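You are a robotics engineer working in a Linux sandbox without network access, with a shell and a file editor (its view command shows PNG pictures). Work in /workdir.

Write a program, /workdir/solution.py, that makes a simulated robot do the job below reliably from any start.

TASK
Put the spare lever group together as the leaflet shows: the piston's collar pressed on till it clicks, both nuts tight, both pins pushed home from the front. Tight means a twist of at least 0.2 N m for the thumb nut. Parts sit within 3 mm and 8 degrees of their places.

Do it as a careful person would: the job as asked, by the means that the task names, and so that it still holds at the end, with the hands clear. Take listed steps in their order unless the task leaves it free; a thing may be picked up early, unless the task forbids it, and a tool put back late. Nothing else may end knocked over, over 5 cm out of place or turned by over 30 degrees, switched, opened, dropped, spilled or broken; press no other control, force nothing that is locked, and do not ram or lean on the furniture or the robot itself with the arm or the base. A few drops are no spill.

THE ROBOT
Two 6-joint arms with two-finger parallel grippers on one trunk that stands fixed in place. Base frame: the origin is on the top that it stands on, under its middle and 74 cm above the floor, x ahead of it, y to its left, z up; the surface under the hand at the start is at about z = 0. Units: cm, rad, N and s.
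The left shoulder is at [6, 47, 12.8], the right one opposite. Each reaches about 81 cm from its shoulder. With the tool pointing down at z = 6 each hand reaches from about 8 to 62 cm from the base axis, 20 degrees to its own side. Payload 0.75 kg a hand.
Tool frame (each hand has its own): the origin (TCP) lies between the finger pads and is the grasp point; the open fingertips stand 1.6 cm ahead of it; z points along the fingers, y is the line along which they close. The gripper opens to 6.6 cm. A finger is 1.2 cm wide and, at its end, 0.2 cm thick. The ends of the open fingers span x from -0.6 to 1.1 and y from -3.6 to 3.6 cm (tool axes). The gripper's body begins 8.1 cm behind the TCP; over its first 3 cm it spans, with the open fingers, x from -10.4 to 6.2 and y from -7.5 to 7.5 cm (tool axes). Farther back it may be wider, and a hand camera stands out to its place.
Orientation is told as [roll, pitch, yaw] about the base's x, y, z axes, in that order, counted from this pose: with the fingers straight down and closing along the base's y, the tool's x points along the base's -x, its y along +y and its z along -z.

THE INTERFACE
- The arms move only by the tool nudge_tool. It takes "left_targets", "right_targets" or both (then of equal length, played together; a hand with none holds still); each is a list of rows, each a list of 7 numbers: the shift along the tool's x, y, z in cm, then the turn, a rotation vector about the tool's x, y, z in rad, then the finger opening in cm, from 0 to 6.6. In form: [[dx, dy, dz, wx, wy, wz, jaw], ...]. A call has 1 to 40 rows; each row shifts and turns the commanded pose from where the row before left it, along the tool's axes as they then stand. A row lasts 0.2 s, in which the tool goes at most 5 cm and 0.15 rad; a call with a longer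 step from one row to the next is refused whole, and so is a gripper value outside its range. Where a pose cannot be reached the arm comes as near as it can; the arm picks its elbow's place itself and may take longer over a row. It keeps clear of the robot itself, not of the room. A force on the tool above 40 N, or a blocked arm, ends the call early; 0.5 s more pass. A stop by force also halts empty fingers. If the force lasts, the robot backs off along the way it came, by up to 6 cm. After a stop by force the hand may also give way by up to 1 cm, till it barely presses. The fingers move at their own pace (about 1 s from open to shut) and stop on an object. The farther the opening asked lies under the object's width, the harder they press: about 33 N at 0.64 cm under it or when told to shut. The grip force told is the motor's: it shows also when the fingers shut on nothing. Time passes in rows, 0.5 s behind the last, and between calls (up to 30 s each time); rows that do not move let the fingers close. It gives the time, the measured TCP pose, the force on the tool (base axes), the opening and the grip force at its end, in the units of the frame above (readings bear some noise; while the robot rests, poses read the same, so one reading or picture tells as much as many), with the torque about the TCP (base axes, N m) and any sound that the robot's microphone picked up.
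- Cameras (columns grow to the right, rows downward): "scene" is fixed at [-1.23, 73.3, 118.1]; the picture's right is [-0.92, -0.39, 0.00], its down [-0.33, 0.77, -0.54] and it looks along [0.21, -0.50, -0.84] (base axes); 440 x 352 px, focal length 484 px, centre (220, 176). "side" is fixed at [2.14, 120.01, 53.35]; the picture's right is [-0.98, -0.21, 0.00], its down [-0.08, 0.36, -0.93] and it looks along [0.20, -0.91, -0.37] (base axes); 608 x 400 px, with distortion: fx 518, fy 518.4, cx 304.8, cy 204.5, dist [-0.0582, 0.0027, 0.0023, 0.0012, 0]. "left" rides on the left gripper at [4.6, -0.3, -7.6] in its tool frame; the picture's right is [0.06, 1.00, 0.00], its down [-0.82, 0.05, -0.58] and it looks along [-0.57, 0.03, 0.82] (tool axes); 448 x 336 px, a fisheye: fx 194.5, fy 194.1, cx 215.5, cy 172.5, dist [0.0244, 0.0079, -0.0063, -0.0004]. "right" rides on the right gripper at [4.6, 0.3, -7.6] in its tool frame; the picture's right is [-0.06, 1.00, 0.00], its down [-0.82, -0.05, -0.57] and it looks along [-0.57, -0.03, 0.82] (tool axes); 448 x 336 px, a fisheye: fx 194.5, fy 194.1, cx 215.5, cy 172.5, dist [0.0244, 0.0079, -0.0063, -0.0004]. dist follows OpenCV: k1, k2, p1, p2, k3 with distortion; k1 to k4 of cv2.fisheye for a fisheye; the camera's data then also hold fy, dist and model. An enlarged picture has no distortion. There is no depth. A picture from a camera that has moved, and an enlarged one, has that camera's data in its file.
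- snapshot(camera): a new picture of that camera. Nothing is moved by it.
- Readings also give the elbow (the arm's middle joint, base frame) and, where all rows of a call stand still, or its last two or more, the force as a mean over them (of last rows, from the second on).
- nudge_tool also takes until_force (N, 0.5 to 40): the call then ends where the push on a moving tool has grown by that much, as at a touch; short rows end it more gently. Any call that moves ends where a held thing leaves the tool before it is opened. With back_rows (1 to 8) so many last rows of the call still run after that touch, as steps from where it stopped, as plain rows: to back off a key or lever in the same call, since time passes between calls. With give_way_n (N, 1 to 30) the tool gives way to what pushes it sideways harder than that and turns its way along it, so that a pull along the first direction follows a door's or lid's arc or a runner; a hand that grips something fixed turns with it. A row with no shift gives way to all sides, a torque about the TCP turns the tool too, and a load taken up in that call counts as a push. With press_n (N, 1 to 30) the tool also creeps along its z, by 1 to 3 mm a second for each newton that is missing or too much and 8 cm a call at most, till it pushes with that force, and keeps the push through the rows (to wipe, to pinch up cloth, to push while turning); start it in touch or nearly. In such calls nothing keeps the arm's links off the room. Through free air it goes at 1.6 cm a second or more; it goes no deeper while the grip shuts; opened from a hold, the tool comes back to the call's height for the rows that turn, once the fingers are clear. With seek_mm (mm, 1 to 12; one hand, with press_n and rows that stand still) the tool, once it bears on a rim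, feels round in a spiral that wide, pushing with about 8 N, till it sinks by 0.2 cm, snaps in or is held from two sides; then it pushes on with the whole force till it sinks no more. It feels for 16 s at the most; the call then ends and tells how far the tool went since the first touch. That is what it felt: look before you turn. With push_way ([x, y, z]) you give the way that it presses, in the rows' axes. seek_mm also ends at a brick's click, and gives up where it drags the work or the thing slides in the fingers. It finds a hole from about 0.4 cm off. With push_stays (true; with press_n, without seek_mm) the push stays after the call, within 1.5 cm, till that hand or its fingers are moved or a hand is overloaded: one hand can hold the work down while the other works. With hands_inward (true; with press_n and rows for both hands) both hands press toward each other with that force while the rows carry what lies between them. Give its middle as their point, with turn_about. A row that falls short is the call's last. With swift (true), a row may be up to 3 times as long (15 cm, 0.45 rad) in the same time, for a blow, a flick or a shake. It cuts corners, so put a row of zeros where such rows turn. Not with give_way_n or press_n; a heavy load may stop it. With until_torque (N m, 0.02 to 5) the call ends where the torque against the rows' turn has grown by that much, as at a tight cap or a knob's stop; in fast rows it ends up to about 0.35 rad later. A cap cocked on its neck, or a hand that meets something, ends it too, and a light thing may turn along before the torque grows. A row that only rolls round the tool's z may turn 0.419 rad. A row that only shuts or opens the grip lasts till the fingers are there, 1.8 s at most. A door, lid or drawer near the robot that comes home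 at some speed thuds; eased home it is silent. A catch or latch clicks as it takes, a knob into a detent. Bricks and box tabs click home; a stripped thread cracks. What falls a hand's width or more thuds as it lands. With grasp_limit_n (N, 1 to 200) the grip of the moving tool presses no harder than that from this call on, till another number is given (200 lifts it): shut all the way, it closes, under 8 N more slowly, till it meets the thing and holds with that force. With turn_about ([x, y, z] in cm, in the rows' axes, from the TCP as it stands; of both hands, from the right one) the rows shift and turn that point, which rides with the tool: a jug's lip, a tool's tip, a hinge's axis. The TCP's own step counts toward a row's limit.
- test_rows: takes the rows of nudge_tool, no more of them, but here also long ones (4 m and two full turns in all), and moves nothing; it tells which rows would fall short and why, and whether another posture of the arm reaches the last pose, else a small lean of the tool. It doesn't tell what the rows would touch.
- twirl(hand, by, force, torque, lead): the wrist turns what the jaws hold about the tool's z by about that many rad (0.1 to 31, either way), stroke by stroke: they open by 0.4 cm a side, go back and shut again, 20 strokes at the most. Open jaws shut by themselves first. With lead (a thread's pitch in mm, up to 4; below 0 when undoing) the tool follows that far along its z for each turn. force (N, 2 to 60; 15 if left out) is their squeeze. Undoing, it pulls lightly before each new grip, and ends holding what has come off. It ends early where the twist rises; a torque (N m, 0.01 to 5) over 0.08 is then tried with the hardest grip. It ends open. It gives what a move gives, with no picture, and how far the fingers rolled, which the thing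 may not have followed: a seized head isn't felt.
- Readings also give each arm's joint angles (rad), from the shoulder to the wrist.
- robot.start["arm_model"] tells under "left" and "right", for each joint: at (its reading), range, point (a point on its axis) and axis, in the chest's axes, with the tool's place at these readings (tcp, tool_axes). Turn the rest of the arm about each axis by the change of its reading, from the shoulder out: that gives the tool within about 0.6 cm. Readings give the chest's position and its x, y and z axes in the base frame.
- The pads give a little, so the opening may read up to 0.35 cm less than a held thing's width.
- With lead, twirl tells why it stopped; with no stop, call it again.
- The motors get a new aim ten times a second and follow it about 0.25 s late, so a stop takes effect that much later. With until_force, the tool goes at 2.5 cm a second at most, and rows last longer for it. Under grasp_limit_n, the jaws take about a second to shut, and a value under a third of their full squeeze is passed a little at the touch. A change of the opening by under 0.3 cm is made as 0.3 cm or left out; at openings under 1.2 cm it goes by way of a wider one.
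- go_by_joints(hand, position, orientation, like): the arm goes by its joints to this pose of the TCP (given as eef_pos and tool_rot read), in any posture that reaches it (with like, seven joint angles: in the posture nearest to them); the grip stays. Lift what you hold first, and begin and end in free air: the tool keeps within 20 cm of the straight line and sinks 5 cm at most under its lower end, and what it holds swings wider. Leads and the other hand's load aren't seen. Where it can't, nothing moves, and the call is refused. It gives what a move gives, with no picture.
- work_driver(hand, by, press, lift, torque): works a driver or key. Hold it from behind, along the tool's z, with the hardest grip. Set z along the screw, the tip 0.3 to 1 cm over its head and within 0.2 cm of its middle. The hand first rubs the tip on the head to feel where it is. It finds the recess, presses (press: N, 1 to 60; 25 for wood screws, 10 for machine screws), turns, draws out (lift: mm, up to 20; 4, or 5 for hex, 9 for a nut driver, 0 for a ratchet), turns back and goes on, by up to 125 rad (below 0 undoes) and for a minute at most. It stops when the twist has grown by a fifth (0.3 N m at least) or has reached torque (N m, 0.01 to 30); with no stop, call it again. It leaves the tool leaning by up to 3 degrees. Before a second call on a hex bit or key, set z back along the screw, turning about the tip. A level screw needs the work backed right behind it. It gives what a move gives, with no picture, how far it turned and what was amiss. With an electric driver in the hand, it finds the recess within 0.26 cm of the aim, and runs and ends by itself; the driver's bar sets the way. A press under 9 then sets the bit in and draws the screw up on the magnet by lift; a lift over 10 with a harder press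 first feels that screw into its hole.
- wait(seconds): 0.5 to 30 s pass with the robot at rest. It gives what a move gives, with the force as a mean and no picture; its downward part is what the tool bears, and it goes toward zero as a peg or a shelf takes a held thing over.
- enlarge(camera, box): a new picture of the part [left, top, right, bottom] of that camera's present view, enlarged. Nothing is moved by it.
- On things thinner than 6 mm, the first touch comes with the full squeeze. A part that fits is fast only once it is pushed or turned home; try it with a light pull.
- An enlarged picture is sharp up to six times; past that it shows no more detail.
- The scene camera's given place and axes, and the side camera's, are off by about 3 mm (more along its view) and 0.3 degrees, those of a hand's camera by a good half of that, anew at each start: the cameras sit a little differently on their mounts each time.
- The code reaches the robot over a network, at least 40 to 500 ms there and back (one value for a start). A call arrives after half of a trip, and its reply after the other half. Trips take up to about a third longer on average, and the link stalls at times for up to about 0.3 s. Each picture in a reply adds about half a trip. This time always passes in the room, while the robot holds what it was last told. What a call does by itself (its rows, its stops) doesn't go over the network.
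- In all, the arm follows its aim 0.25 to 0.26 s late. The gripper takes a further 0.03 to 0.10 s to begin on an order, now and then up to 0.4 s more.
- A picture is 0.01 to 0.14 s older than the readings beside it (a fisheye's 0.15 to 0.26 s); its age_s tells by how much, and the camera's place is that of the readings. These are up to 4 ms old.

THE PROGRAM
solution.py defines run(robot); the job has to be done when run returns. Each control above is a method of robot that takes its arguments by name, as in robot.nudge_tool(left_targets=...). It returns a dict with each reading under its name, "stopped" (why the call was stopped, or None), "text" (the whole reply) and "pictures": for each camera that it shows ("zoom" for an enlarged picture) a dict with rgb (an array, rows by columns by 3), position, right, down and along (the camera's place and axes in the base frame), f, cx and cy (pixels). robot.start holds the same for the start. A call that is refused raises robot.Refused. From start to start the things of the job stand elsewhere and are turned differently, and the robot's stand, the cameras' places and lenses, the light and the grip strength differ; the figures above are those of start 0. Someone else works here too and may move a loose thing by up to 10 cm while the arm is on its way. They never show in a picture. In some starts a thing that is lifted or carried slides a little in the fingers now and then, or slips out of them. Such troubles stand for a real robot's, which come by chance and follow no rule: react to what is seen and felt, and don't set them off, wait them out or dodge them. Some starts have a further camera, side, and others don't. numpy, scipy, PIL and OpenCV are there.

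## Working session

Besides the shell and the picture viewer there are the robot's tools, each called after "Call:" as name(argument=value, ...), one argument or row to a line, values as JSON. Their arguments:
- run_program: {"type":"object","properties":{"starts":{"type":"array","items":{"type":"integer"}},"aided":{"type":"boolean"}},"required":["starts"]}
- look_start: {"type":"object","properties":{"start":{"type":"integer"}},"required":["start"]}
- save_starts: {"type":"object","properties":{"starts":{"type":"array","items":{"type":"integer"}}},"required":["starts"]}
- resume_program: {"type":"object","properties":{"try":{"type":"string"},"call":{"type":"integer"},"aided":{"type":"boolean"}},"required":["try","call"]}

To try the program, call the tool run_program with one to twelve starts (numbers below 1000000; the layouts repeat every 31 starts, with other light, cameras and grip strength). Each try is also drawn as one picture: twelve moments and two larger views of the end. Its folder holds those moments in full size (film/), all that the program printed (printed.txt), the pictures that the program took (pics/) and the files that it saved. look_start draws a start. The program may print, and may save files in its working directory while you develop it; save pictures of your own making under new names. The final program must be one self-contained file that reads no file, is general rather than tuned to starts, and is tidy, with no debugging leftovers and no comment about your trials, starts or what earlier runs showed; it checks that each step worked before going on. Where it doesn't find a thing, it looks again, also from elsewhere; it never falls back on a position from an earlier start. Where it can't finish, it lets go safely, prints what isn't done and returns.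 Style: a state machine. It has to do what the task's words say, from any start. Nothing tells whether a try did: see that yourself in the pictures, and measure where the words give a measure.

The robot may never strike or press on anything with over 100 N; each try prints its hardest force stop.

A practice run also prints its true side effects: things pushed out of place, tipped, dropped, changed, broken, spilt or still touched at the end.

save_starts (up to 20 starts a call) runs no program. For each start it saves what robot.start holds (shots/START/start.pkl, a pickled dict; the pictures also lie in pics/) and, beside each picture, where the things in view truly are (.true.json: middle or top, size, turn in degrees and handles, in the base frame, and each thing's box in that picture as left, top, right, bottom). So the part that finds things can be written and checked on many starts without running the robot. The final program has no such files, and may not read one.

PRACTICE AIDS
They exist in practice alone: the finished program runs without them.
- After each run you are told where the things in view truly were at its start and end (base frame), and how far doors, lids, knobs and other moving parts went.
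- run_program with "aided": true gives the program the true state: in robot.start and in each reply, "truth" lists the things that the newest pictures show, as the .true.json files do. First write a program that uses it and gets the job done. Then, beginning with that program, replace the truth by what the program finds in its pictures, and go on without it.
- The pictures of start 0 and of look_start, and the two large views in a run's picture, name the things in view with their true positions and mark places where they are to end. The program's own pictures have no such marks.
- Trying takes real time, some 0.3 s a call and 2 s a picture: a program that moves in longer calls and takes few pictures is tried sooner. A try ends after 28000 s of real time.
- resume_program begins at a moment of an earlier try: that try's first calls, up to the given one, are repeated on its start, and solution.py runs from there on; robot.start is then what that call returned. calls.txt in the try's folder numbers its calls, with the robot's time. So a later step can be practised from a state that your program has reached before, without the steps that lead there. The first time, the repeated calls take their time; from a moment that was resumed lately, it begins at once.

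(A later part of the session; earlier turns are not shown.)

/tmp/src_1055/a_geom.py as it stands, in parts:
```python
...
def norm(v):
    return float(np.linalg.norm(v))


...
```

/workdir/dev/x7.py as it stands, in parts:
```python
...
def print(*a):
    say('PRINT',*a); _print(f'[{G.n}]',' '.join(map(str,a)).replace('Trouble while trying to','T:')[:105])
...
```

View /workdir/runs/096_start1042/film.png

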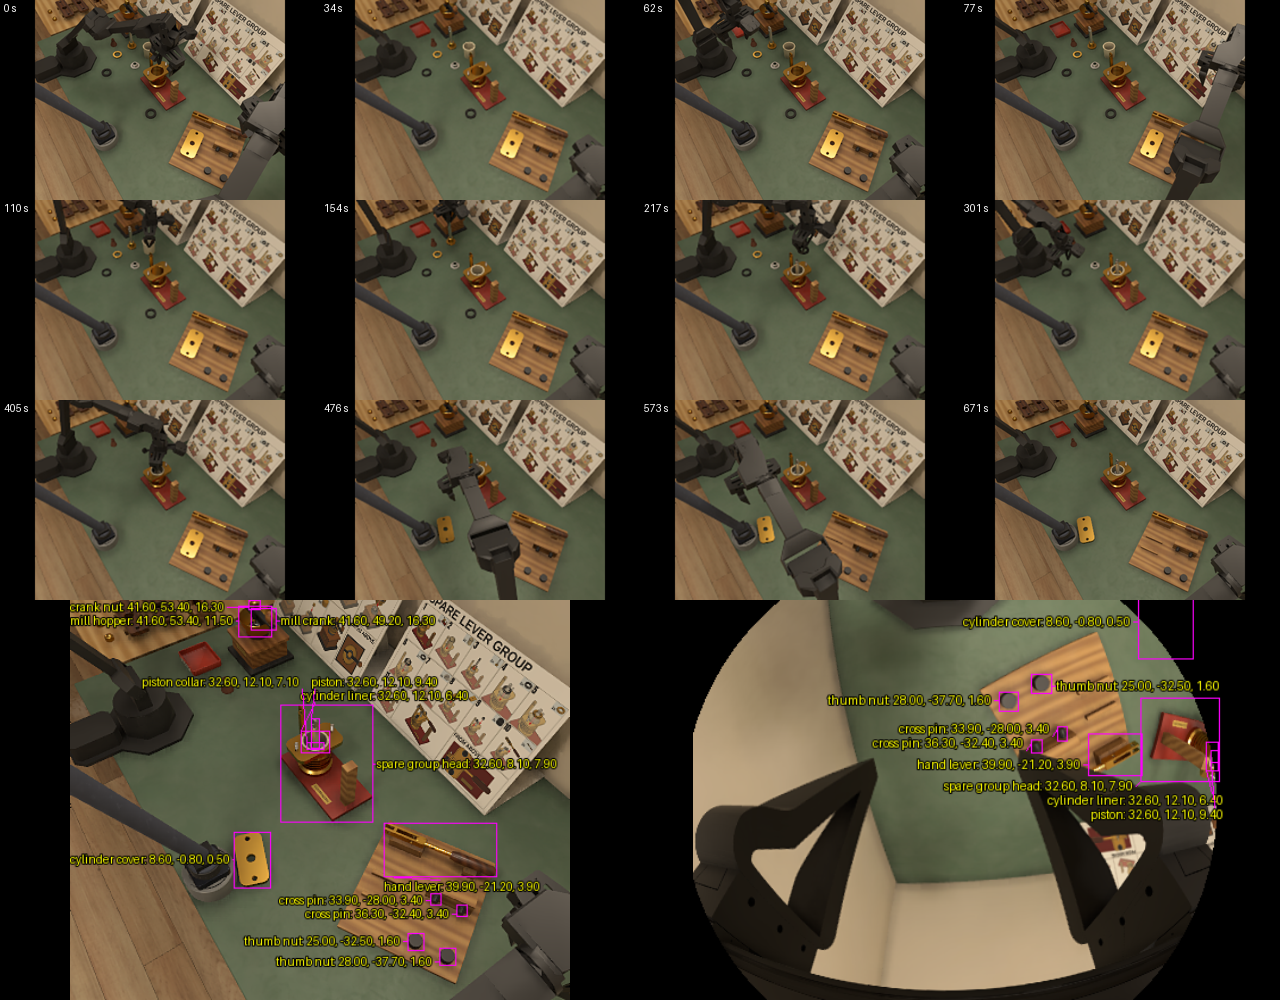

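```bash
cd /workdir; cat > dev/chk.py <<'E'
"""rows: start hx hy hyaw  levx levy  p1x p1y p2x p2y  n1x n1y n2x n2y covx covy -> offsets in the head's frame"""
import sys,numpy as np
for l in sys.stdin:
    v=list(map(float,l.split()))
    if not v: continue
    a=np.radians(v[3]); R=np.array([[np.cos(a),-np.sin(a)],[np.sin(a),np.cos(a)]]); b=np.array(v[1:3])-R[:,0]*4.0
    P=(np.array(v[4:]).reshape(-1,2)-b)@R
    lev=P[0]-(5.42,0); pins=P[1:3][np.argsort(P[1:3,0])]-[(-4.8,-.39),(0,-.39)]; nuts=P[3:5][np.argsort(P[3:5,1])]-[(0,-4.6),(0,4.6)]
    allp=np.vstack([lev,pins,nuts,P[5]]); print(int(v[0]),np.linalg.norm(allp,axis=1).round(2),'pin depth off',pins[:,1].round(2))
E
python3 dev/chk.py <<'E'
1034 36.6 6.1 -93 36.6 4.6 36.7 14.9 36.4 10.0 32.2 10.4 41.4 9.8 36.8 10.0
1035 39.3 6.4 -74 39.7 5.0 36.5 14.7 37.8 10.1 33.8 9.0 42.6 11.5 38.1 10.2
1036 40.4 -1.2 -140 39.4 -2.3 46.8 4.8 43.2 1.6 46.4 -2.1 40.5 4.9 43.4 1.3
1037 26.9 -8.4 7 28.4 -8.1 18.3 -9.9 23.1 -9.3 23.5 -13.5 22.4 -4.3 23.0 -8.9
1038 35.6 -1.4 -88 35.8 -2.9 34.9 7.3 35.1 2.5 40.1 2.7 30.9 2.4 35.5 2.5
1039 35.6 6.4 -90 35.6 5.0 35.2 15.2 35.2 10.4 40.2 10.4 31.0 10.4 35.6 10.3
1040 22.6 3.9 92 22.6 5.3 23.3 -4.9 23.2 -0.1 18.2 -0.3 27.4 0.1 22.8 0.0
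1041 34.0 3.6 -93 33.9 2.2 34.1 12.4 33.8 7.6 38.8 7.3 29.6 7.9 34.2 7.5
1043 21.5 3.7 -75 22.0 2.4 18.8 12.1 20.1 7.4 16.0 6.4 24.9 8.8 20.5 7.5
1044 23.9 7.0 -67 24.5 5.7 20.0 14.9 21.9 10.5 18.1 8.9 26.5 12.5 22.3 10.6
1045 31.3 3.5 -77 31.6 2.2 28.9 12.0 30.0 7.3 25.9 6.4 34.9 8.4 30.4 7.4
E
tail -n +255 runs/096_start1042/calls.txt | head -45 | cut -c1-200; sed -n 1,234p src/c_parts.py
```

```text
1034 [0.11 0.03 0.12 0.07 0.05 0.09] pin depth off [ 0.03 -0.01]
1035 [0.04 0.05 0.04 0.03 0.02 0.11] pin depth off [-0.01 -0.03]
1036 [0.21 0.1  0.07 0.01 0.06 0.1 ] pin depth off [-0.09  0.04]
1037 [0.16 0.1  0.13 0.05 0.04 0.07] pin depth off [-0.05 -0.04]
1038 [0.17 0.08 0.09 0.05 0.07 0.11] pin depth off [-0.01  0.03]
1039 [0.02 0.01 0.01 0.   0.   0.1 ] pin depth off [-0.01 -0.01]
1040 [0.05 0.02 0.07 0.07 0.07 0.11] pin depth off [-0.   -0.07]
1041 [0.03 0.03 0.02 0.07 0.05 0.09] pin depth off [ 0.03 -0.02]
1043 [0.15 0.05 0.06 0.03 0.05 0.07] pin depth off [-0.04 -0.  ]
1044 [0.05 0.11 0.08 0.02 0.07 0.09] pin depth off [-0.11 -0.08]
1045 [0.09 0.04 0.02 0.04 0.04 0.  ] pin depth off [-0.04 -0.02]
255 308.2 s snapshot
256 308.3 s enlarge
257 308.6 s enlarge
258 309.1 s snapshot
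259 309.2 s enlarge
260 309.3 s snapshot
261 309.5 s enlarge
262 309.6 s enlarge
263 310.0 s enlarge
264 311.5 s nudge_tool
265 314.1 s nudge_tool
266 314.2 s snapshot
267 316.6 s nudge_tool
268 316.7 s enlarge
269 318.9 s nudge_tool
270 319.0 s enlarge
271 320.5 s nudge_tool
272 321.7 s nudge_tool
273 322.4 s nudge_tool
274 324.2 s nudge_tool
275 325.8 s nudge_tool
276 325.8 s enlarge
277 331.4 s nudge_tool
278 331.4 s snapshot
279 332.9 s nudge_tool
280 332.9 s enlarge
281 334.5 s nudge_tool
282 334.6 s enlarge
283 335.9 s nudge_tool
284 336.8 s nudge_tool
285 338.7 s nudge_tool
286 340.1 s nudge_tool
287 341.5 s nudge_tool
288 342.9 s nudge_tool
289 344.3 s nudge_tool
290 345.7 s nudge_tool
291 347.0 s nudge_tool
292 347.3 s enlarge
293 348.6 s nudge_tool
294 349.7 s nudge_tool
295 350.5 s nudge_tool
296 351.9 s nudge_tool
297 354.9 s nudge_tool
298 354.9 s enlarge
299 356.2 s nudge_tool
# ---------------------------------------------------------------- solids, for keeping clear

def block(x0, x1, y0, y1, z0, z1, corner=0.0, hole=0.0, at=np.eye(4)):
    """A solid: its pose, and its half sizes, corner radius and the radius of a hole along its z."""
    middle = shift((x0 + x1) / 2, (y0 + y1) / 2, (z0 + z1) / 2)
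    return at @ middle, np.array([(x1 - x0) / 2, (y1 - y0) / 2, (z1 - z0) / 2, corner, hole])


def column(r, z0, z1, hole=0.0, at=np.eye(4)):
    return block(-r, r, -r, r, z0, z1, r, hole, at)


def posed(pose, solids):
    return [(pose @ at, size) for at, size in solids]


def skin(corners, spacing):
    """Points on the sides of a solid given by two matching loops of corners, and on its ends."""
    low, high = (np.array(c, float) for c in corners)
    levels = np.linspace(0, 1, int(math.ceil(np.linalg.norm(high - low, axis=1).max() / spacing)) + 1)
    points = []
    for t in levels:
        ring = low + (high - low) * t
        for a, b in zip(ring, np.roll(ring, -1, 0)):
            points.append(np.linspace(a, b, int(math.ceil(norm(b - a) / spacing + 1e-6)), endpoint=False))
    for ring in (low, high):
        n = int(math.ceil(max(norm(ring[1] - ring[0]), norm(ring[2] - ring[1])) / spacing)) + 1
        points += [np.linspace(a, b, n)[1:-1] for a, b in
                   zip(np.linspace(ring[0], ring[1], n)[1:-1], np.linspace(ring[3], ring[2], n)[1:-1])]
    return np.vstack(points)


def solid_skin(solid, spacing):
    at, (x, y, z, corner, hole) = solid
    points = skin([[(a, b, h) for a, b in outline(-x, x, -y, y)] for h in (-z, z)], spacing)
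    core = np.clip(points[:, :2], [corner - x, corner - y], [x - corner, y - corner])
    off = points[:, :2] - core
    points[:, :2] = core + off * np.minimum(1, corner / (np.linalg.norm(off, axis=1, keepdims=True) + 1e-9))
    return carry(at, points[np.hypot(points[:, 0], points[:, 1]) >= hole])


class Room:
    """Solids, the table and other clutter, with the distance from points to the nearest of them."""

    def __init__(self, solids, clutter=None, table=True):
        self.back = np.array([inv(at)[:3] for at, _ in solids]).reshape(-1, 3, 4)
        self.size = np.array([size for _, size in solids]).reshape(-1, 5)
        self.clutter, self.table = clutter, table

    def distance(self, points, within=6.0):
        nearest = np.minimum(points[:, 2], within) if self.table else np.full(len(points), within)
        if self.clutter:
            nearest = np.minimum(nearest, self.clutter.distance(points))
        middle = (points.min(0) + points.max(0)) / 2
        span = norm(points.max(0) - middle) + within
        near = np.linalg.norm(np.maximum(np.abs(self.back @ np.r_[middle, 1]) - self.size[:, :3], 0), axis=1) < span
        if near.any():
            local = np.abs(self.back[near, :, :3] @ points.T + self.back[near, :, 3:])
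            x, y, z, corner, hole = self.size[near].T[:, :, None]
            across = outside(local[:, 0] - x + corner, local[:, 1] - y + corner) - corner
            across = np.where(hole > 0, np.maximum(across, hole - np.hypot(local[:, 0], local[:, 1])), across)
            nearest = np.minimum(nearest, outside(across, local[:, 2] - z).min(0))
        return nearest


def outside(a, b):
    """The signed distance to the quadrant in which a and b are both below zero."""
    return np.hypot(np.maximum(a, 0), np.maximum(b, 0)) + np.minimum(np.maximum(a, b), 0)


# ---------------------------------------------------------------- the parts, each in its own frame

class Kind:
    """A kind of part: the shapes that show, the solids to keep clear of, and its symmetry about z (0: round)."""

    def __init__(self, name, body, solids, symmetry, kg=0.1):
        self.name, self.body, self.solids, self.symmetry, self.kg = name, body, solids, symmetry, kg
        self.points = np.vstack([solid_skin(s, 0.9) for s in solids])
        self.low, self.high = self.points.min(0), self.points.max(0)
        self.middle = (self.low + self.high) / 2
        self.radius = float(np.linalg.norm(self.points - self.middle, axis=1).max())


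ALONG_X, ALONG_Y = frame(rot_y(math.pi / 2)), frame(rot_x(-math.pi / 2))
FRONT = np.array([0.0, -1.0, 0.0])  # the side of the head's label, and of the pins' heads on the board
POST_X, STUD_Y, LIP_Z, STUD_TOP, PIVOT_Z, ROD_TOP = -4.8, 4.6, 9.62, 11.52, 14.8, 15.8


def tongue(x, hole_z):
    """The flat end with a cross hole that the post and the piston rod have."""
    flats = outline(x - 0.68, x + 0.68, -0.4, 0.4)
    return [prism(flats, hole_z - 0.8, hole_z + 0.68, holes=[((x, 0, hole_z), (0, 1, 0), 0.435)]),
            prism(flats, hole_z + 0.68, hole_z + 1, top=outline(x - 0.5, x + 0.5, -0.22, 0.22), draw="ts"),
            bore(0.343, 0.08, -0.4, 0.4, shift(x, 0, hole_z) @ ALONG_Y)]


def ring(inner, outer, c, squash=0.0):
    """A ring with chamfers, squashed along its y by a share of its width."""
    return [Lathe([(inner, c), (inner, 0.8 - c), (inner + c, 0.8), (outer - c, 0.8), (outer, 0.8 - c), (outer, c),
                   (outer - c, 0), (inner + c, 0), (inner, c)], np.diag([1, 1 - squash, 1, 1]),
                  walls=(4,), mute=(6, 7, 8))]


def seal_body(width=4.8):
    return ring(1.45, 2.4, 0.08, max(0.0, 1 - (width + 0.05) / 4.8))


def cheek(y0, y1):
    pivots = (0.0, POST_X)
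    return [prism(outline(-6.0, 2.6, -0.8, 0.8, 0.27, 2), y0, y1, ALONG_Y,
                  holes=[((x, 0, 0), (0, 0, 1), 0.435) for x in pivots]),
            *(bore(0.344, 0.08, y0, y1, shift(x) @ ALONG_Y) for x in pivots)]


HEAD = Kind(
    "group head",
    [box(-6.56, 14.58, -5.35, 5.35, 0, 1.2),
     box(4.8, 10.86, -4.31, -2.9, 1.1, 1.22, draw="t"),
     Lathe([(3.9, 1.2), (3.9, 2.24), (3.4, 2.74), (3.4, 8.12)], mute=(0, 2, 3), walls=()),
     prism(outline(-3.5, 3.5, -5.8, 5.8, 1.58), 8.12, 9.12, holes=[((0, 0, 0), (0, 0, 1), 2.865)]),
     Lathe([(2.855, 9.12), (2.745, 9.01), (2.745, 3.0)], mute=(2,), walls=()),
     *(Lathe([(0.38, 9.12), (0.38, STUD_TOP - 0.08), (0.3, STUD_TOP), (0, STUD_TOP)], shift(0, y))
       for y in (STUD_Y, -STUD_Y)),
     Lathe([(0.795, 1.2), (0.795, 14.0), (0, 14.0)], shift(POST_X), mute=(0,)),
     *tongue(POST_X, PIVOT_Z),
     box(11.55, 13.51, -1.27, 1.27, 1.2, 13.58)],
    [block(-6.56, 14.58, -5.35, 5.35, 0, 1.2), column(3.9, 1.2, 8.12, 2.745),
     block(-3.5, 3.5, -5.8, 5.8, 8.12, 9.12, 1.58, 2.745),
     column(0.38, 9.12, STUD_TOP, at=shift(0, STUD_Y)), column(0.38, 9.12, STUD_TOP, at=shift(0, -STUD_Y)),
     column(0.8, 1.2, 14.0, at=shift(POST_X)), block(POST_X - 0.68, POST_X + 0.68, -0.4, 0.4, 14.0, ROD_TOP),
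     block(11.55, 13.51, -1.27, 1.27, 1.2, 13.58)], 1)
BOARD_BLOCKS = [(-11.5, 11.5, -13, 13, 0, 0.8), (1, 10, 0, 2.03, 0.8, 4.82), (-9.52, -2.56, 7.34, 10.71, 0.8, 3.03),
                (6, 8.48, 7.34, 10.71, 0.8, 2.75), (-10, -3.05, -0.37, 0.37, 0.8, 1.8), (-10, -3.05, -5.37, -4.63, 0.8, 1.8)]
BOARD = Kind("parts board", [box(*b) for b in BOARD_BLOCKS], [block(*b) for b in BOARD_BLOCKS], 1)
LINER = Kind(
    "liner",
    [Lathe([(2.42, 0), (2.42, 6.27), (2.55, 6.4), (3.0, 6.4), (3.0, 6.1), (2.715, 6.1), (2.715, 0.15), (2.565, 0),
            (2.42, 0)], walls=(3, 5), mute=(7, 8))],
    [column(2.715, 0, 6.1, 2.42), column(3.0, 6.1, 6.4, 2.42)], 0)
PISTON = Kind(
    "piston",
    [Lathe([(0, 0), (2.35, 0), (2.35, 0.78), (1.39, 0.78), (1.39, 2.98), (1.19, 3.18), (0.795, 3.18)]),
     Lathe([(0.795, 3.18), (0.795, 10.93), (0.725, 11.0), (0, 11.0)], mute=(0,)),
     *tongue(0, 11.8)],
    [column(2.35, 0, 0.8), column(1.39, 0.8, 3.2), column(0.8, 3.2, 11.0), block(-0.68, 0.68, -0.4, 0.4, 11.0, 12.8)], 2)
SEAL = Kind("seal", seal_body(), [column(2.4, 0, 0.8, 1.45)], 0)
SPACER = Kind("spacer ring", ring(1.43, 2.3, 0.087), [column(2.3, 0, 0.8, 1.43)], 0)
COLLAR = Kind(
    "collar",
    [Lathe([(0.828, 0), (0.828, 1.6), (1.25, 1.6), (1.35, 1.5), (1.35, 0.4), (2.2, 0.4), (2.2, 0), (0.828, 0)],
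           walls=(3, 5), mute=(7,))],
    [column(2.2, 0, 0.4, 0.83), column(1.35, 0.4, 1.6, 0.83)], 0)
COVER_HOLES = [(0, 0.845), (STUD_Y, 0.454), (-STUD_Y, 0.454)]
COVER = Kind(
    "cover",
    [prism(outline(-2.9, 2.9, -5.8, 5.8, 1.39), 0, 1, holes=[((0, y, 0), (0, 0, 1), r + 0.125) for y, r in COVER_HOLES]),
     *(bore(r, 0.115, 0, 1, shift(0, y)) for y, r in COVER_HOLES)],
    [block(-2.9, 2.9, -5.8, 5.8, 0, 1, 1.39, 0.845)], 2, kg=0.54)
NUT = Kind("thumb nut", [Lathe([(0, 0), (1.28, 0), (1.25, 1.53), (0, 1.53)])], [column(1.3, 0, 1.6)], 0)
LEVER = Kind(
    "lever",
    [*cheek(0.44, 0.84), *cheek(-0.84, -0.44), box(-4.08, -3.52, -0.44, 0.44, -0.8, 0.8),
     box(0.73, 2.6, -0.44, 0.44, -0.8, 0.8), Lathe([(0.48, 2.6), (0.48, 8.02)], ALONG_X),
     Lathe([(0, 8.02), (0.77, 8.02), (1.08, 9.19), (1.08, 16.02), (0.68, 16.84), (0, 16.84)], ALONG_X, mute=(2, 3))],
    [block(-6.0, 2.6, -0.84, 0.84, -0.8, 0.8), column(0.48, 2.6, 8.02, at=ALONG_X),
     column(1.1, 8.02, 16.84, at=ALONG_X)], 1)
PIN = Kind(
    "pin",
    [Lathe([(0, -1.6), (0.61, -1.6), (0.69, -1.52), (0.69, 0), (0.3, 0)], mute=(2,)),
     Lathe([(0.3, 0), (0.3, 2.2), (0.12, 2.5), (0, 2.5)], mute=(0, 1))],
    [column(0.69, -1.6, 0), column(0.3, 0, 2.5)], 0)

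# Where the board keeps its parts.
ON_BOARD = [(COVER, shift(-6.54, -2.49, 1.8)), (LEVER, shift(-5.35, 9.03, 3.9)),
            (PIN, shift(2.97, -0.05, 3.37) @ ALONG_Y), (PIN, shift(8.0, -0.05, 3.37) @ ALONG_Y)]
BOARD_TOP = 0.8


def lying_on(low_rim, high_rim):
    """The pose in which a turned part lies on two of its rims, each given by its radius and its z."""
    R = rot_y(math.atan2(high_rim[1] - low_rim[1], high_rim[0] - low_rim[0])) @ rot_z(math.pi / 2)
    return frame(R, UP * (R[2] @ (0, low_rim[0], -low_rim[1])))


TIPPED = {LINER: lying_on((2.715, 0.15), (3.0, 6.1)), PISTON: lying_on((2.35, 0.78), (0.795, 10.93))}
UPSIDE_DOWN = {LINER: shift(z=6.4) @ frame(rot_x(math.pi))}


def stands_up(pose):
    return pose[2, 2] > 0.9


def is_tipped(kind, pose):
    return kind in TIPPED and not stands_up(pose)


def rest_of(kind):
    """How a part lies on a level top."""
    return {PIN: shift(z=0.69) @ ALONG_X, LEVER: shift(z=0.8) @ frame(rot_y(-0.02))}.get(kind, np.eye(4))


def rests_of(kind, *others):
    return [rest_of(kind)] + [poses[kind] for poses in others if kind in poses]


# ---------------------------------------------------------------- the hand, in the tool's frame

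JAW_MAX = 6.6
PINCH = np.array([0.385, 0.0, 1.575])  # between the ends of the fingertips
FINGER_LOOPS = [[(x, y, z) for x, y in outline(*span)] for z, span in (
    (1.575, (-0.117, 0.888, -0.008, 0.15)), (-3.5, (-1.95, 1.82, 0.51, 2.62)), (-5.0, (-2.6, 2.4, 0.65, 2.8)),
    (-7.8, (-2.0, 2.0, 0.75, 2.8)))]
KNUCKLE = [(2.4, 0.8, -3.9), (2.4, 2.8, -3.9)]
PALM = [block(-2.4, 2.4, -7.5, 7.5, -10.1, -7.7), block(2.4, 6.2, -1.4, 1.4, -9.8, -7.0),
        block(-11.0, -2.4, -2.3, 2.3, -14.5, -8.1), block(-3.2, 3.2, -3.5, 3.5, -22.0, -10.1)]
FINGER_SKIN = np.vstack([skin(FINGER_LOOPS[i:i + 2], spacing) for i, spacing in enumerate((0.5, 0.9, 1.2))])
PALM_SKIN = np.vstack([solid_skin(s, 1.6) for s in PALM])


def finger_points(width):
    side = FINGER_SKIN + (0, width / 2, 0)
    return np.vstack([side, side * (1, -1, 1)])


def finger_body(width):
    """The fingers as the hand's camera sees them."""
    body = []
    for sign in (1, -1):
        tip, root, *rest = ([(x, sign * (y + width / 2), z) for x, y, z in ring] for ring in [*FINGER_LOOPS, KNUCKLE])
        half = [np.add(a, b) / 2 for a, b in zip(tip, root)]
        body += [Hull(tip + root, [(tip[2], tip[3]), (tip[0], half[0]), (tip[2], half[2])]), Hull(sum(rest, root))]
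    return body
```

```bash
cd /workdir; cat src/k_fit.py
```

```text
# ---------------------------------------------------------------- pressing, screwing and pinning

NUT_SEAT_Z, NUT_GRIP_Z, NUT_JAW = 10.6, 11.4, 3.25
NUT_SINK = 0.125 / (2 * math.pi)  # cm for each rad
PIN_HOME = 0.09
PULL, TRAILS_X = 4.5, 7.0  # how far the group head is pulled, and the point of it that trails behind the post
BEARING_TWIST, TIGHT_TWIST, FULL_TWIST, ROLL_FRICTION = 0.1, 0.24, 0.33, 0.04  # N m
PULL_UPS = 6


def roll_rows(angle, most):
    count = max(1, math.ceil(abs(angle) / most))
    return [[0.0] * 5 + [angle / count]] * count


class Strokes:
    """How an arm stands on a nut at the start of each stroke, and how far it can roll from there."""

    def __init__(self, nut, arm, q, span):
        self.nut, self.arm, self.span = nut, arm, span
        self.axes = nut.holder.world()[:3, :3].T @ arm.pose_at(q)[:3, :3]

    def tool(self, height=0.0):
        x, y, z = self.nut.pose[:3, 3]
        ends = np.array([x, y, max(NUT_GRIP_Z, z + 0.45) + height])
        return self.nut.holder.world() @ frame(self.axes, ends - self.axes @ ON_ROLL_AXIS)


class Fitter(Hands):
    """The skills that make the parts fast."""

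    def __init__(self, robot):
        super().__init__(robot)
        self.stands_tried = []

    def stand_over(self, thing, grips, height, jaw, near, seat=None):
        """Bring the best-placed empty hand over a seated part; gives the arm, and its pose at a height over the grip."""
        seat, options = seat or thing.berth, []
        out = seat.way()
        for arm, (index, grip) in itertools.product(self.arms, enumerate(grips)):
            room = self.room(arm, near, alone=True)
            stand = best_stand(arm, seat.world(), thing.kind, grip, out * height, grip.width + 0.1, room, False)
            if stand:
                options.append((stand.cost + grip.cost + self.stands_tried.count((thing, arm, index)), arm, index, stand))
        if not options:
            raise Trouble(f"no way for a hand to the {thing.kind.name}")
        _, arm, index, stand = min(options, key=lambda o: o[0])
        self.stands_tried.append((thing, arm, index))

        def tool(above):
            return seat.world(above) @ stand.turn @ grips[index].pose

        self.set_jaw(arm, jaw, rows=3)
        self.approach(arm, stand.way[-1])
        self.sight(arm, seat.holder)
        way = way_out(arm, tool(height - 0.1), out * 0.1, arm.width, self.room(arm, near, alone=True)) or stand.way
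        self.drive(arm, way[:0:-1], 1.0)
        self.settle(arm, tool(height), way=-out, tolerance=0.2, slack=0.4, tries=3)
        arm.lane = out
        return arm, tool

    def draw_closer(self, head):
        """Pull the group head a few centimetres toward a shoulder, by the foot of its post."""
        grips = [pinch((POST_X, 0, 4.5), 3.2, lean, depth=0.5) for lean in (-50, -60, -70)]
        arm, tool = self.stand_over(head, grips, 3.0, 3.2, [], Place(head, np.eye(4), 3.0, axis=-EYE[0]))
        post, tail = carry(head.pose, [(POST_X, 0, 0), (TRAILS_X, 0, 0)])
        way = unit((arm.shoulder - post) * (1, 1, 0))

        def pulled(distance):
            return flat(*(post + way * distance)[:2], 0, math.atan2(*(tail - post - way * distance)[1::-1])) @ shift(-POST_X)

        raised = carry(pulled(PULL), HEAD.points) + UP
        if self.room(arm, [head], alone=True).distance(raised).min() < 0.9 or self.ease(arm, tool(0.0), 0.9) > 0.4:
            raise Trouble("no room to pull the group head closer")
        self.play(arm, arm.rows_to_rest())
        self.set_jaw(arm, 0.0, grasp_limit_n=200)
        gone = 0.0
        for _ in range(12):
            if gone < PULL - 0.3 and norm(arm.force) < 30:
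                gone += self.shove(arm, way, 0.6) or 0.0
        self.play(arm, arm.rows_to_rest())
        self.set_jaw(arm, 3.2, rows=3)
        head.put(pulled(gone), spread(0.5, 0.02, 0.003, 0.08))
        self.withdraw(arm, [head])
        self.sight(arm, head)

    def push_down(self, arm, most, limit):
        """Aim up to `most` cm below what the hand meets, till a snap is heard or the force is `limit`, then ease off.

        Gives the tool's pose at its lowest.
        """
        self.snapped, beyond, sunk = False, 0.0, 0.0
        while beyond < most and sunk < 3.0 and norm(arm.force) < limit and not self.snapped:
            step = 0.4 if 0.5 < beyond and norm(arm.force) < limit - 10 else 0.25
            went = self.shove(arm, -UP, step)
            if went is None:
                return arm.world()
            beyond, sunk = max(0.0, beyond + step - went), sunk + went
        deepest = arm.world()
        self.shove(arm, UP, beyond)
        return deepest

    def press_collar(self, collar, piston):
        """Press on the collar's boss with the fingertips on both sides of the rod, till it clicks."""
        pokes = [poke(1.6, 1.8, lean, (lean / 16) ** 2) for lean in range(-30, 31, 5)]
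        arm, tool = self.stand_over(collar, pokes, 2.8, 2.6, [collar])
        self.set_jaw(arm, 1.85, rows=4)
        self.look(arm, [piston.holder, piston])
        self.settle(arm, tool(2.6))
        self.ease(arm, tool(0.5), 0.7)
        self.push_down(arm, 6.5, 37.0)
        clicked = self.snapped
        self.ease(arm, tool(3.0), 1.5)
        self.set_jaw(arm, 2.6, rows=3)
        self.withdraw(arm, [collar])
        if not clicked:
            raise Trouble("the collar has not clicked")

    def press_cover(self, cover, piston):
        """Press the cover down on both sides of the rod; tells how far above its seat it is felt to lie."""
        pokes = [poke(1.0, 5.4, lean, (lean / 16) ** 2) for lean in range(-40, 41, 8)]
        arm, tool = self.stand_over(cover, pokes, 3.0, 5.4, [cover])
        self.look(arm, [cover.holder, piston])
        self.ease(arm, tool(0.0), 0.7)
        height = carry(self.push_down(arm, 1.0, 30.0), PINCH)[2] - carry(tool(0.0), PINCH)[2]
        self.withdraw(arm, [cover, piston])
        return arm, height

    def square_piston(self, piston):
        """Pinch the flat end of the rod, which turns it into line with the post's."""
        grips = [pinch((0, 0, 11.45), 2.4, lean, cost=(lean / 30) ** 2) for lean in (0, 10, -10, 20, -20, 30, -30, -40)]
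        arm, tool = self.stand_over(piston, grips, 2.2, 2.4, [piston])
        self.look(arm, [piston.holder, piston])
        self.settle(arm, tool(2.0), tolerance=0.1)
        self.ease(arm, tool(0.0), 1.0)
        self.settle(arm, tool(0.0), tolerance=0.1, tries=3)
        self.play(arm, arm.rows_to_rest())
        self.set_jaw(arm, 0.0, grasp_limit_n=12.0)
        width = arm.width
        self.set_jaw(arm, 2.4, rows=3, grasp_limit_n=200)
        piston.put(piston.berth.pose, spread(0.04, 0.05, 0.004, 0.02), piston.holder, piston.berth)
        self.withdraw(arm, [piston])
        if not 0.3 < width < 1.0:
            raise Trouble(f"the end of the piston rod is felt {width:.2f} cm wide")

    def gauge_pin(self, arm, pin):
        """How far the head of a pin that is in its holes is seen to stand off the lever."""
        self.belief.loosen(pin, np.diag([0.03, 0.25, 0.06, 0.07, 0.01, 0.07]) ** 2)
        if not self.look(arm, [pin.holder, pin], carry(pin.world(), CUBE * 2.5))[1]:
            self.sight(arm, pin)
        return float((pin.pose - pin.berth.pose)[:3, 3] @ FRONT)

    def push_pin(self, pin):
        """Push a pin on with the shut fingertips, slowly, till its head is seen and felt to lie on the lever."""
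        pokes = [poke(1.6, 2.4, lean, cost, HEAD_UP) for lean, cost in PIN_LEANS]
        arm, tool = self.stand_over(pin, pokes, 1.6, 2.4, [pin])
        out = self.gauge_pin(arm, pin)
        for beyond in (0.08, 0.16, 0.25):
            self.set_jaw(arm, 0.0, rows=3)
            self.settle(arm, tool(out + 0.6), way=-arm.lane, tolerance=0.12, tries=3)
            felt_out = self.ease(arm, tool(-beyond), 0.35) - beyond
            self.ease(arm, tool(0.6), 0.3)
            self.ease(arm, tool(1.6), 1.0)
            self.set_jaw(arm, 2.4, rows=3)
            out = self.gauge_pin(arm, pin)
            if out < PIN_HOME and felt_out < 2 * PIN_HOME:
                break
        self.withdraw(arm, [pin])
        if out > 2 * PIN_HOME:
            raise Trouble(f"the pin stands {out:.2f} cm out")

    def turning_stand(self, arm, nut):
        """The arm's posture at the start of a stroke on a nut, and the roll that there is room for; or None."""
        spot = carry(nut.holder.world(), (*nut.pose[:2, 3], NUT_GRIP_Z))
        room = self.room(arm, [nut], alone=True)
        tool = frame(rot_z(math.atan2(*(spot - arm.shoulder)[1::-1])) @ DOWNWARD, spot + UP * PINCH[2])
        q = leaned_into_reach(arm, shift(z=1.8) @ tool, spot + UP * 1.8, 0.0)
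        q = None if q is None else arm.reach(shift(z=-1.8) @ arm.pose_at(q))
        if q is None:
            return None
        rolls = np.arange(-2.7, 2.71, 0.05)
        free = [elbow_room(arm, np.r_[q[:5], roll], NUT_JAW, room) > 0.3 for roll in rolls]
        runs = [list(run) for fine, run in itertools.groupby(range(len(rolls)), free.__getitem__) if fine]
        if not runs:
            return None
        run = max(runs, key=lambda r: len(r) - 3 * abs(rolls[r].mean()))
        return np.r_[q[:5], rolls[run[0]]], min(rolls[run[-1]] - rolls[run[0]], 2.0)

    def start_nut(self, arm, place, turn):
        """Press the held nut onto its stud till it is seen to sit on the thread."""
        nut, head = arm.held, place.holder

        def tool(distance):
            return place.world(distance) @ turn @ inv(nut.pose)

        for _ in range(5):
            self.look_at_load(arm, [head])
            self.settle(arm, tool(0.7), nut.pose[:3, 3], tolerance=0.06)
            self.ease(arm, tool(0.0), 0.8, nut.pose[:3, 3])
            for _ in range(2):
                self.shove(arm, -UP, 0.4)
            self.play(arm, arm.rows_to_rest())
            self.belief.loosen(nut, slip(nut.pose, 0.1, 0.04))
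            self.look_at_load(arm, [head])
            off = gap(place.world(), nut.world())[:3]
            if norm(off[:2]) < 0.2 and off[2] < 0.17:
                return
            self.step(arm, tool(0.9), nut.pose[:3, 3], UP, 0.1, 0.4, True)
        raise Trouble("the thumb nut does not start on its stud")

    def grasp_nut(self, nut):
        """Put the open fingers round a nut on its stud, at the start of a stroke."""
        stands = [(arm, *stand) for arm in self.arms for stand in [self.turning_stand(arm, nut)] if stand]
        if not stands:
            raise Trouble("no room to turn the thumb nut")
        strokes = Strokes(nut, *max(stands, key=lambda s: s[2] + 4 * tilt_of(s[0].pose_at(s[1]))))
        arm = strokes.arm
        way = way_out(arm, strokes.tool(), UP * 1.8, NUT_JAW, self.room(arm, [nut], alone=True))
        if way is None:
            raise Trouble("no way for a hand to the thumb nut")
        self.set_jaw(arm, NUT_JAW, rows=2)
        self.approach(arm, way[-1])
        self.watch_nut(strokes)
        self.settle(arm, strokes.tool(1.8), ON_ROLL_AXIS, tolerance=0.12, slack=0.4)
        if self.ease(arm, strokes.tool(), 0.9, ON_ROLL_AXIS) > 0.4:
            raise Trouble("the fingers met something beside the thumb nut")
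        return strokes

    def watch_nut(self, strokes):
        nut = strokes.nut
        self.belief.loosen(nut.holder, spread(0.1, 0, 0, 0.01))
        self.belief.loosen(nut, spread(0, 0.15, 0, 0))
        self.sight_all(strokes.arm, [nut.holder, nut])

    def centre_on_nut(self, strokes):
        for tolerance, slack in ((0.14, 0.25), (0.25, 0.35)):
            self.settle(strokes.arm, strokes.tool(), ON_ROLL_AXIS, tolerance=tolerance, slack=slack, tries=3)
        if abs(self.miss(strokes.arm, strokes.tool(), ON_ROLL_AXIS, -UP)[1]) > 0.5:
            raise Trouble("the fingers are not level with the thumb nut")

    def run_down(self, strokes):
        """Turn a nut with a light grip, which cannot drag the head, till it is about to meet the cover."""
        arm, nut, span = strokes.arm, strokes.nut, strokes.span
        shut = [row + [0.0] for row in [STILL, *roll_rows(span, 0.4), STILL]]
        stalls = 0
        while nut.pose[2, 3] > NUT_SEAT_Z + 0.13 and stalls < 3:
            before = nut.pose[2, 3]
            count = int(np.clip((before - NUT_SEAT_Z - 0.08) / NUT_SINK / span, 1, 7 / span))
            for _ in range(count):
                self.centre_on_nut(strokes)
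                self.play(arm, arm.rows_to_rest() + shut + [STILL] * 2 + roll_rows(-span, 0.4) + [STILL],
                          grasp_limit_n=6.0 + 5 * stalls)
            self.watch_nut(strokes)
            stalls += before - nut.pose[2, 3] < 0.3 * count * span * NUT_SINK

    def grip_hard(self, strokes):
        """Shut the fingers on a nut with all their force; gives the wrist's roll."""
        arm = strokes.arm
        self.centre_on_nut(strokes)
        self.play(arm, arm.rows_to_rest() + [STILL + [0.0]], grasp_limit_n=200)
        arm.jaw = 0.0
        return arm.q[5]

    def roll_back(self, arm, roll):
        self.set_jaw(arm, NUT_JAW, rows=3)
        arm.aim[5] = arm.reading[5]
        self.play(arm, arm.rows_to_rest() + roll_rows(roll - arm.q[5], 0.3) + [STILL])
        arm.aim[5] = arm.reading[5]

    def pull_up(self, strokes):
        """Turn a nut that bears on in short steps, till the twist is full; gives the most twist that it took."""
        arm = strokes.arm
        lost = ROLL_FRICTION + 0.25 * norm(strokes.axes[:2, 2])  # a leaning hand spends some of its twist on the stud
        roll, twists = self.grip_hard(strokes), [0.0]
        while len(twists) < 9 and sum(twists[-2:]) / 2 < FULL_TWIST:
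            self.play(arm, roll_rows(0.1, 0.05) + [STILL] * 2)
            twists.append(-float(arm.moment @ arm.world()[:3, 2]) - lost)
        self.roll_back(arm, roll)
        return max(np.convolve(twists, (0.5, 0.5), "valid"))

    def comes_to_bear(self, strokes):
        """Make a whole stroke with the hardest grip; tells whether the twist rose in it."""
        arm, roll = strokes.arm, self.grip_hard(strokes)
        rose = self.attempt(arm, roll_rows(strokes.span, 0.06), until_torque=0.18) and arm.width > 2.0
        self.roll_back(arm, roll)
        return rose

    def tighten(self, strokes):
        """Turn a nut till it bears, then pull it up, to the full twist if the fingers hold that; gives the twist."""
        twists = [0.0]
        for _ in range(int(20 / strokes.span) + PULL_UPS):
            if twists[-1] > BEARING_TWIST or self.comes_to_bear(strokes):
                twists.append(self.pull_up(strokes))
                if twists[-1] >= FULL_TWIST or len(twists) > PULL_UPS and max(twists) > TIGHT_TWIST:
                    return max(twists)
            self.watch_nut(strokes)
        raise Trouble("the thumb nut does not come tight")
```

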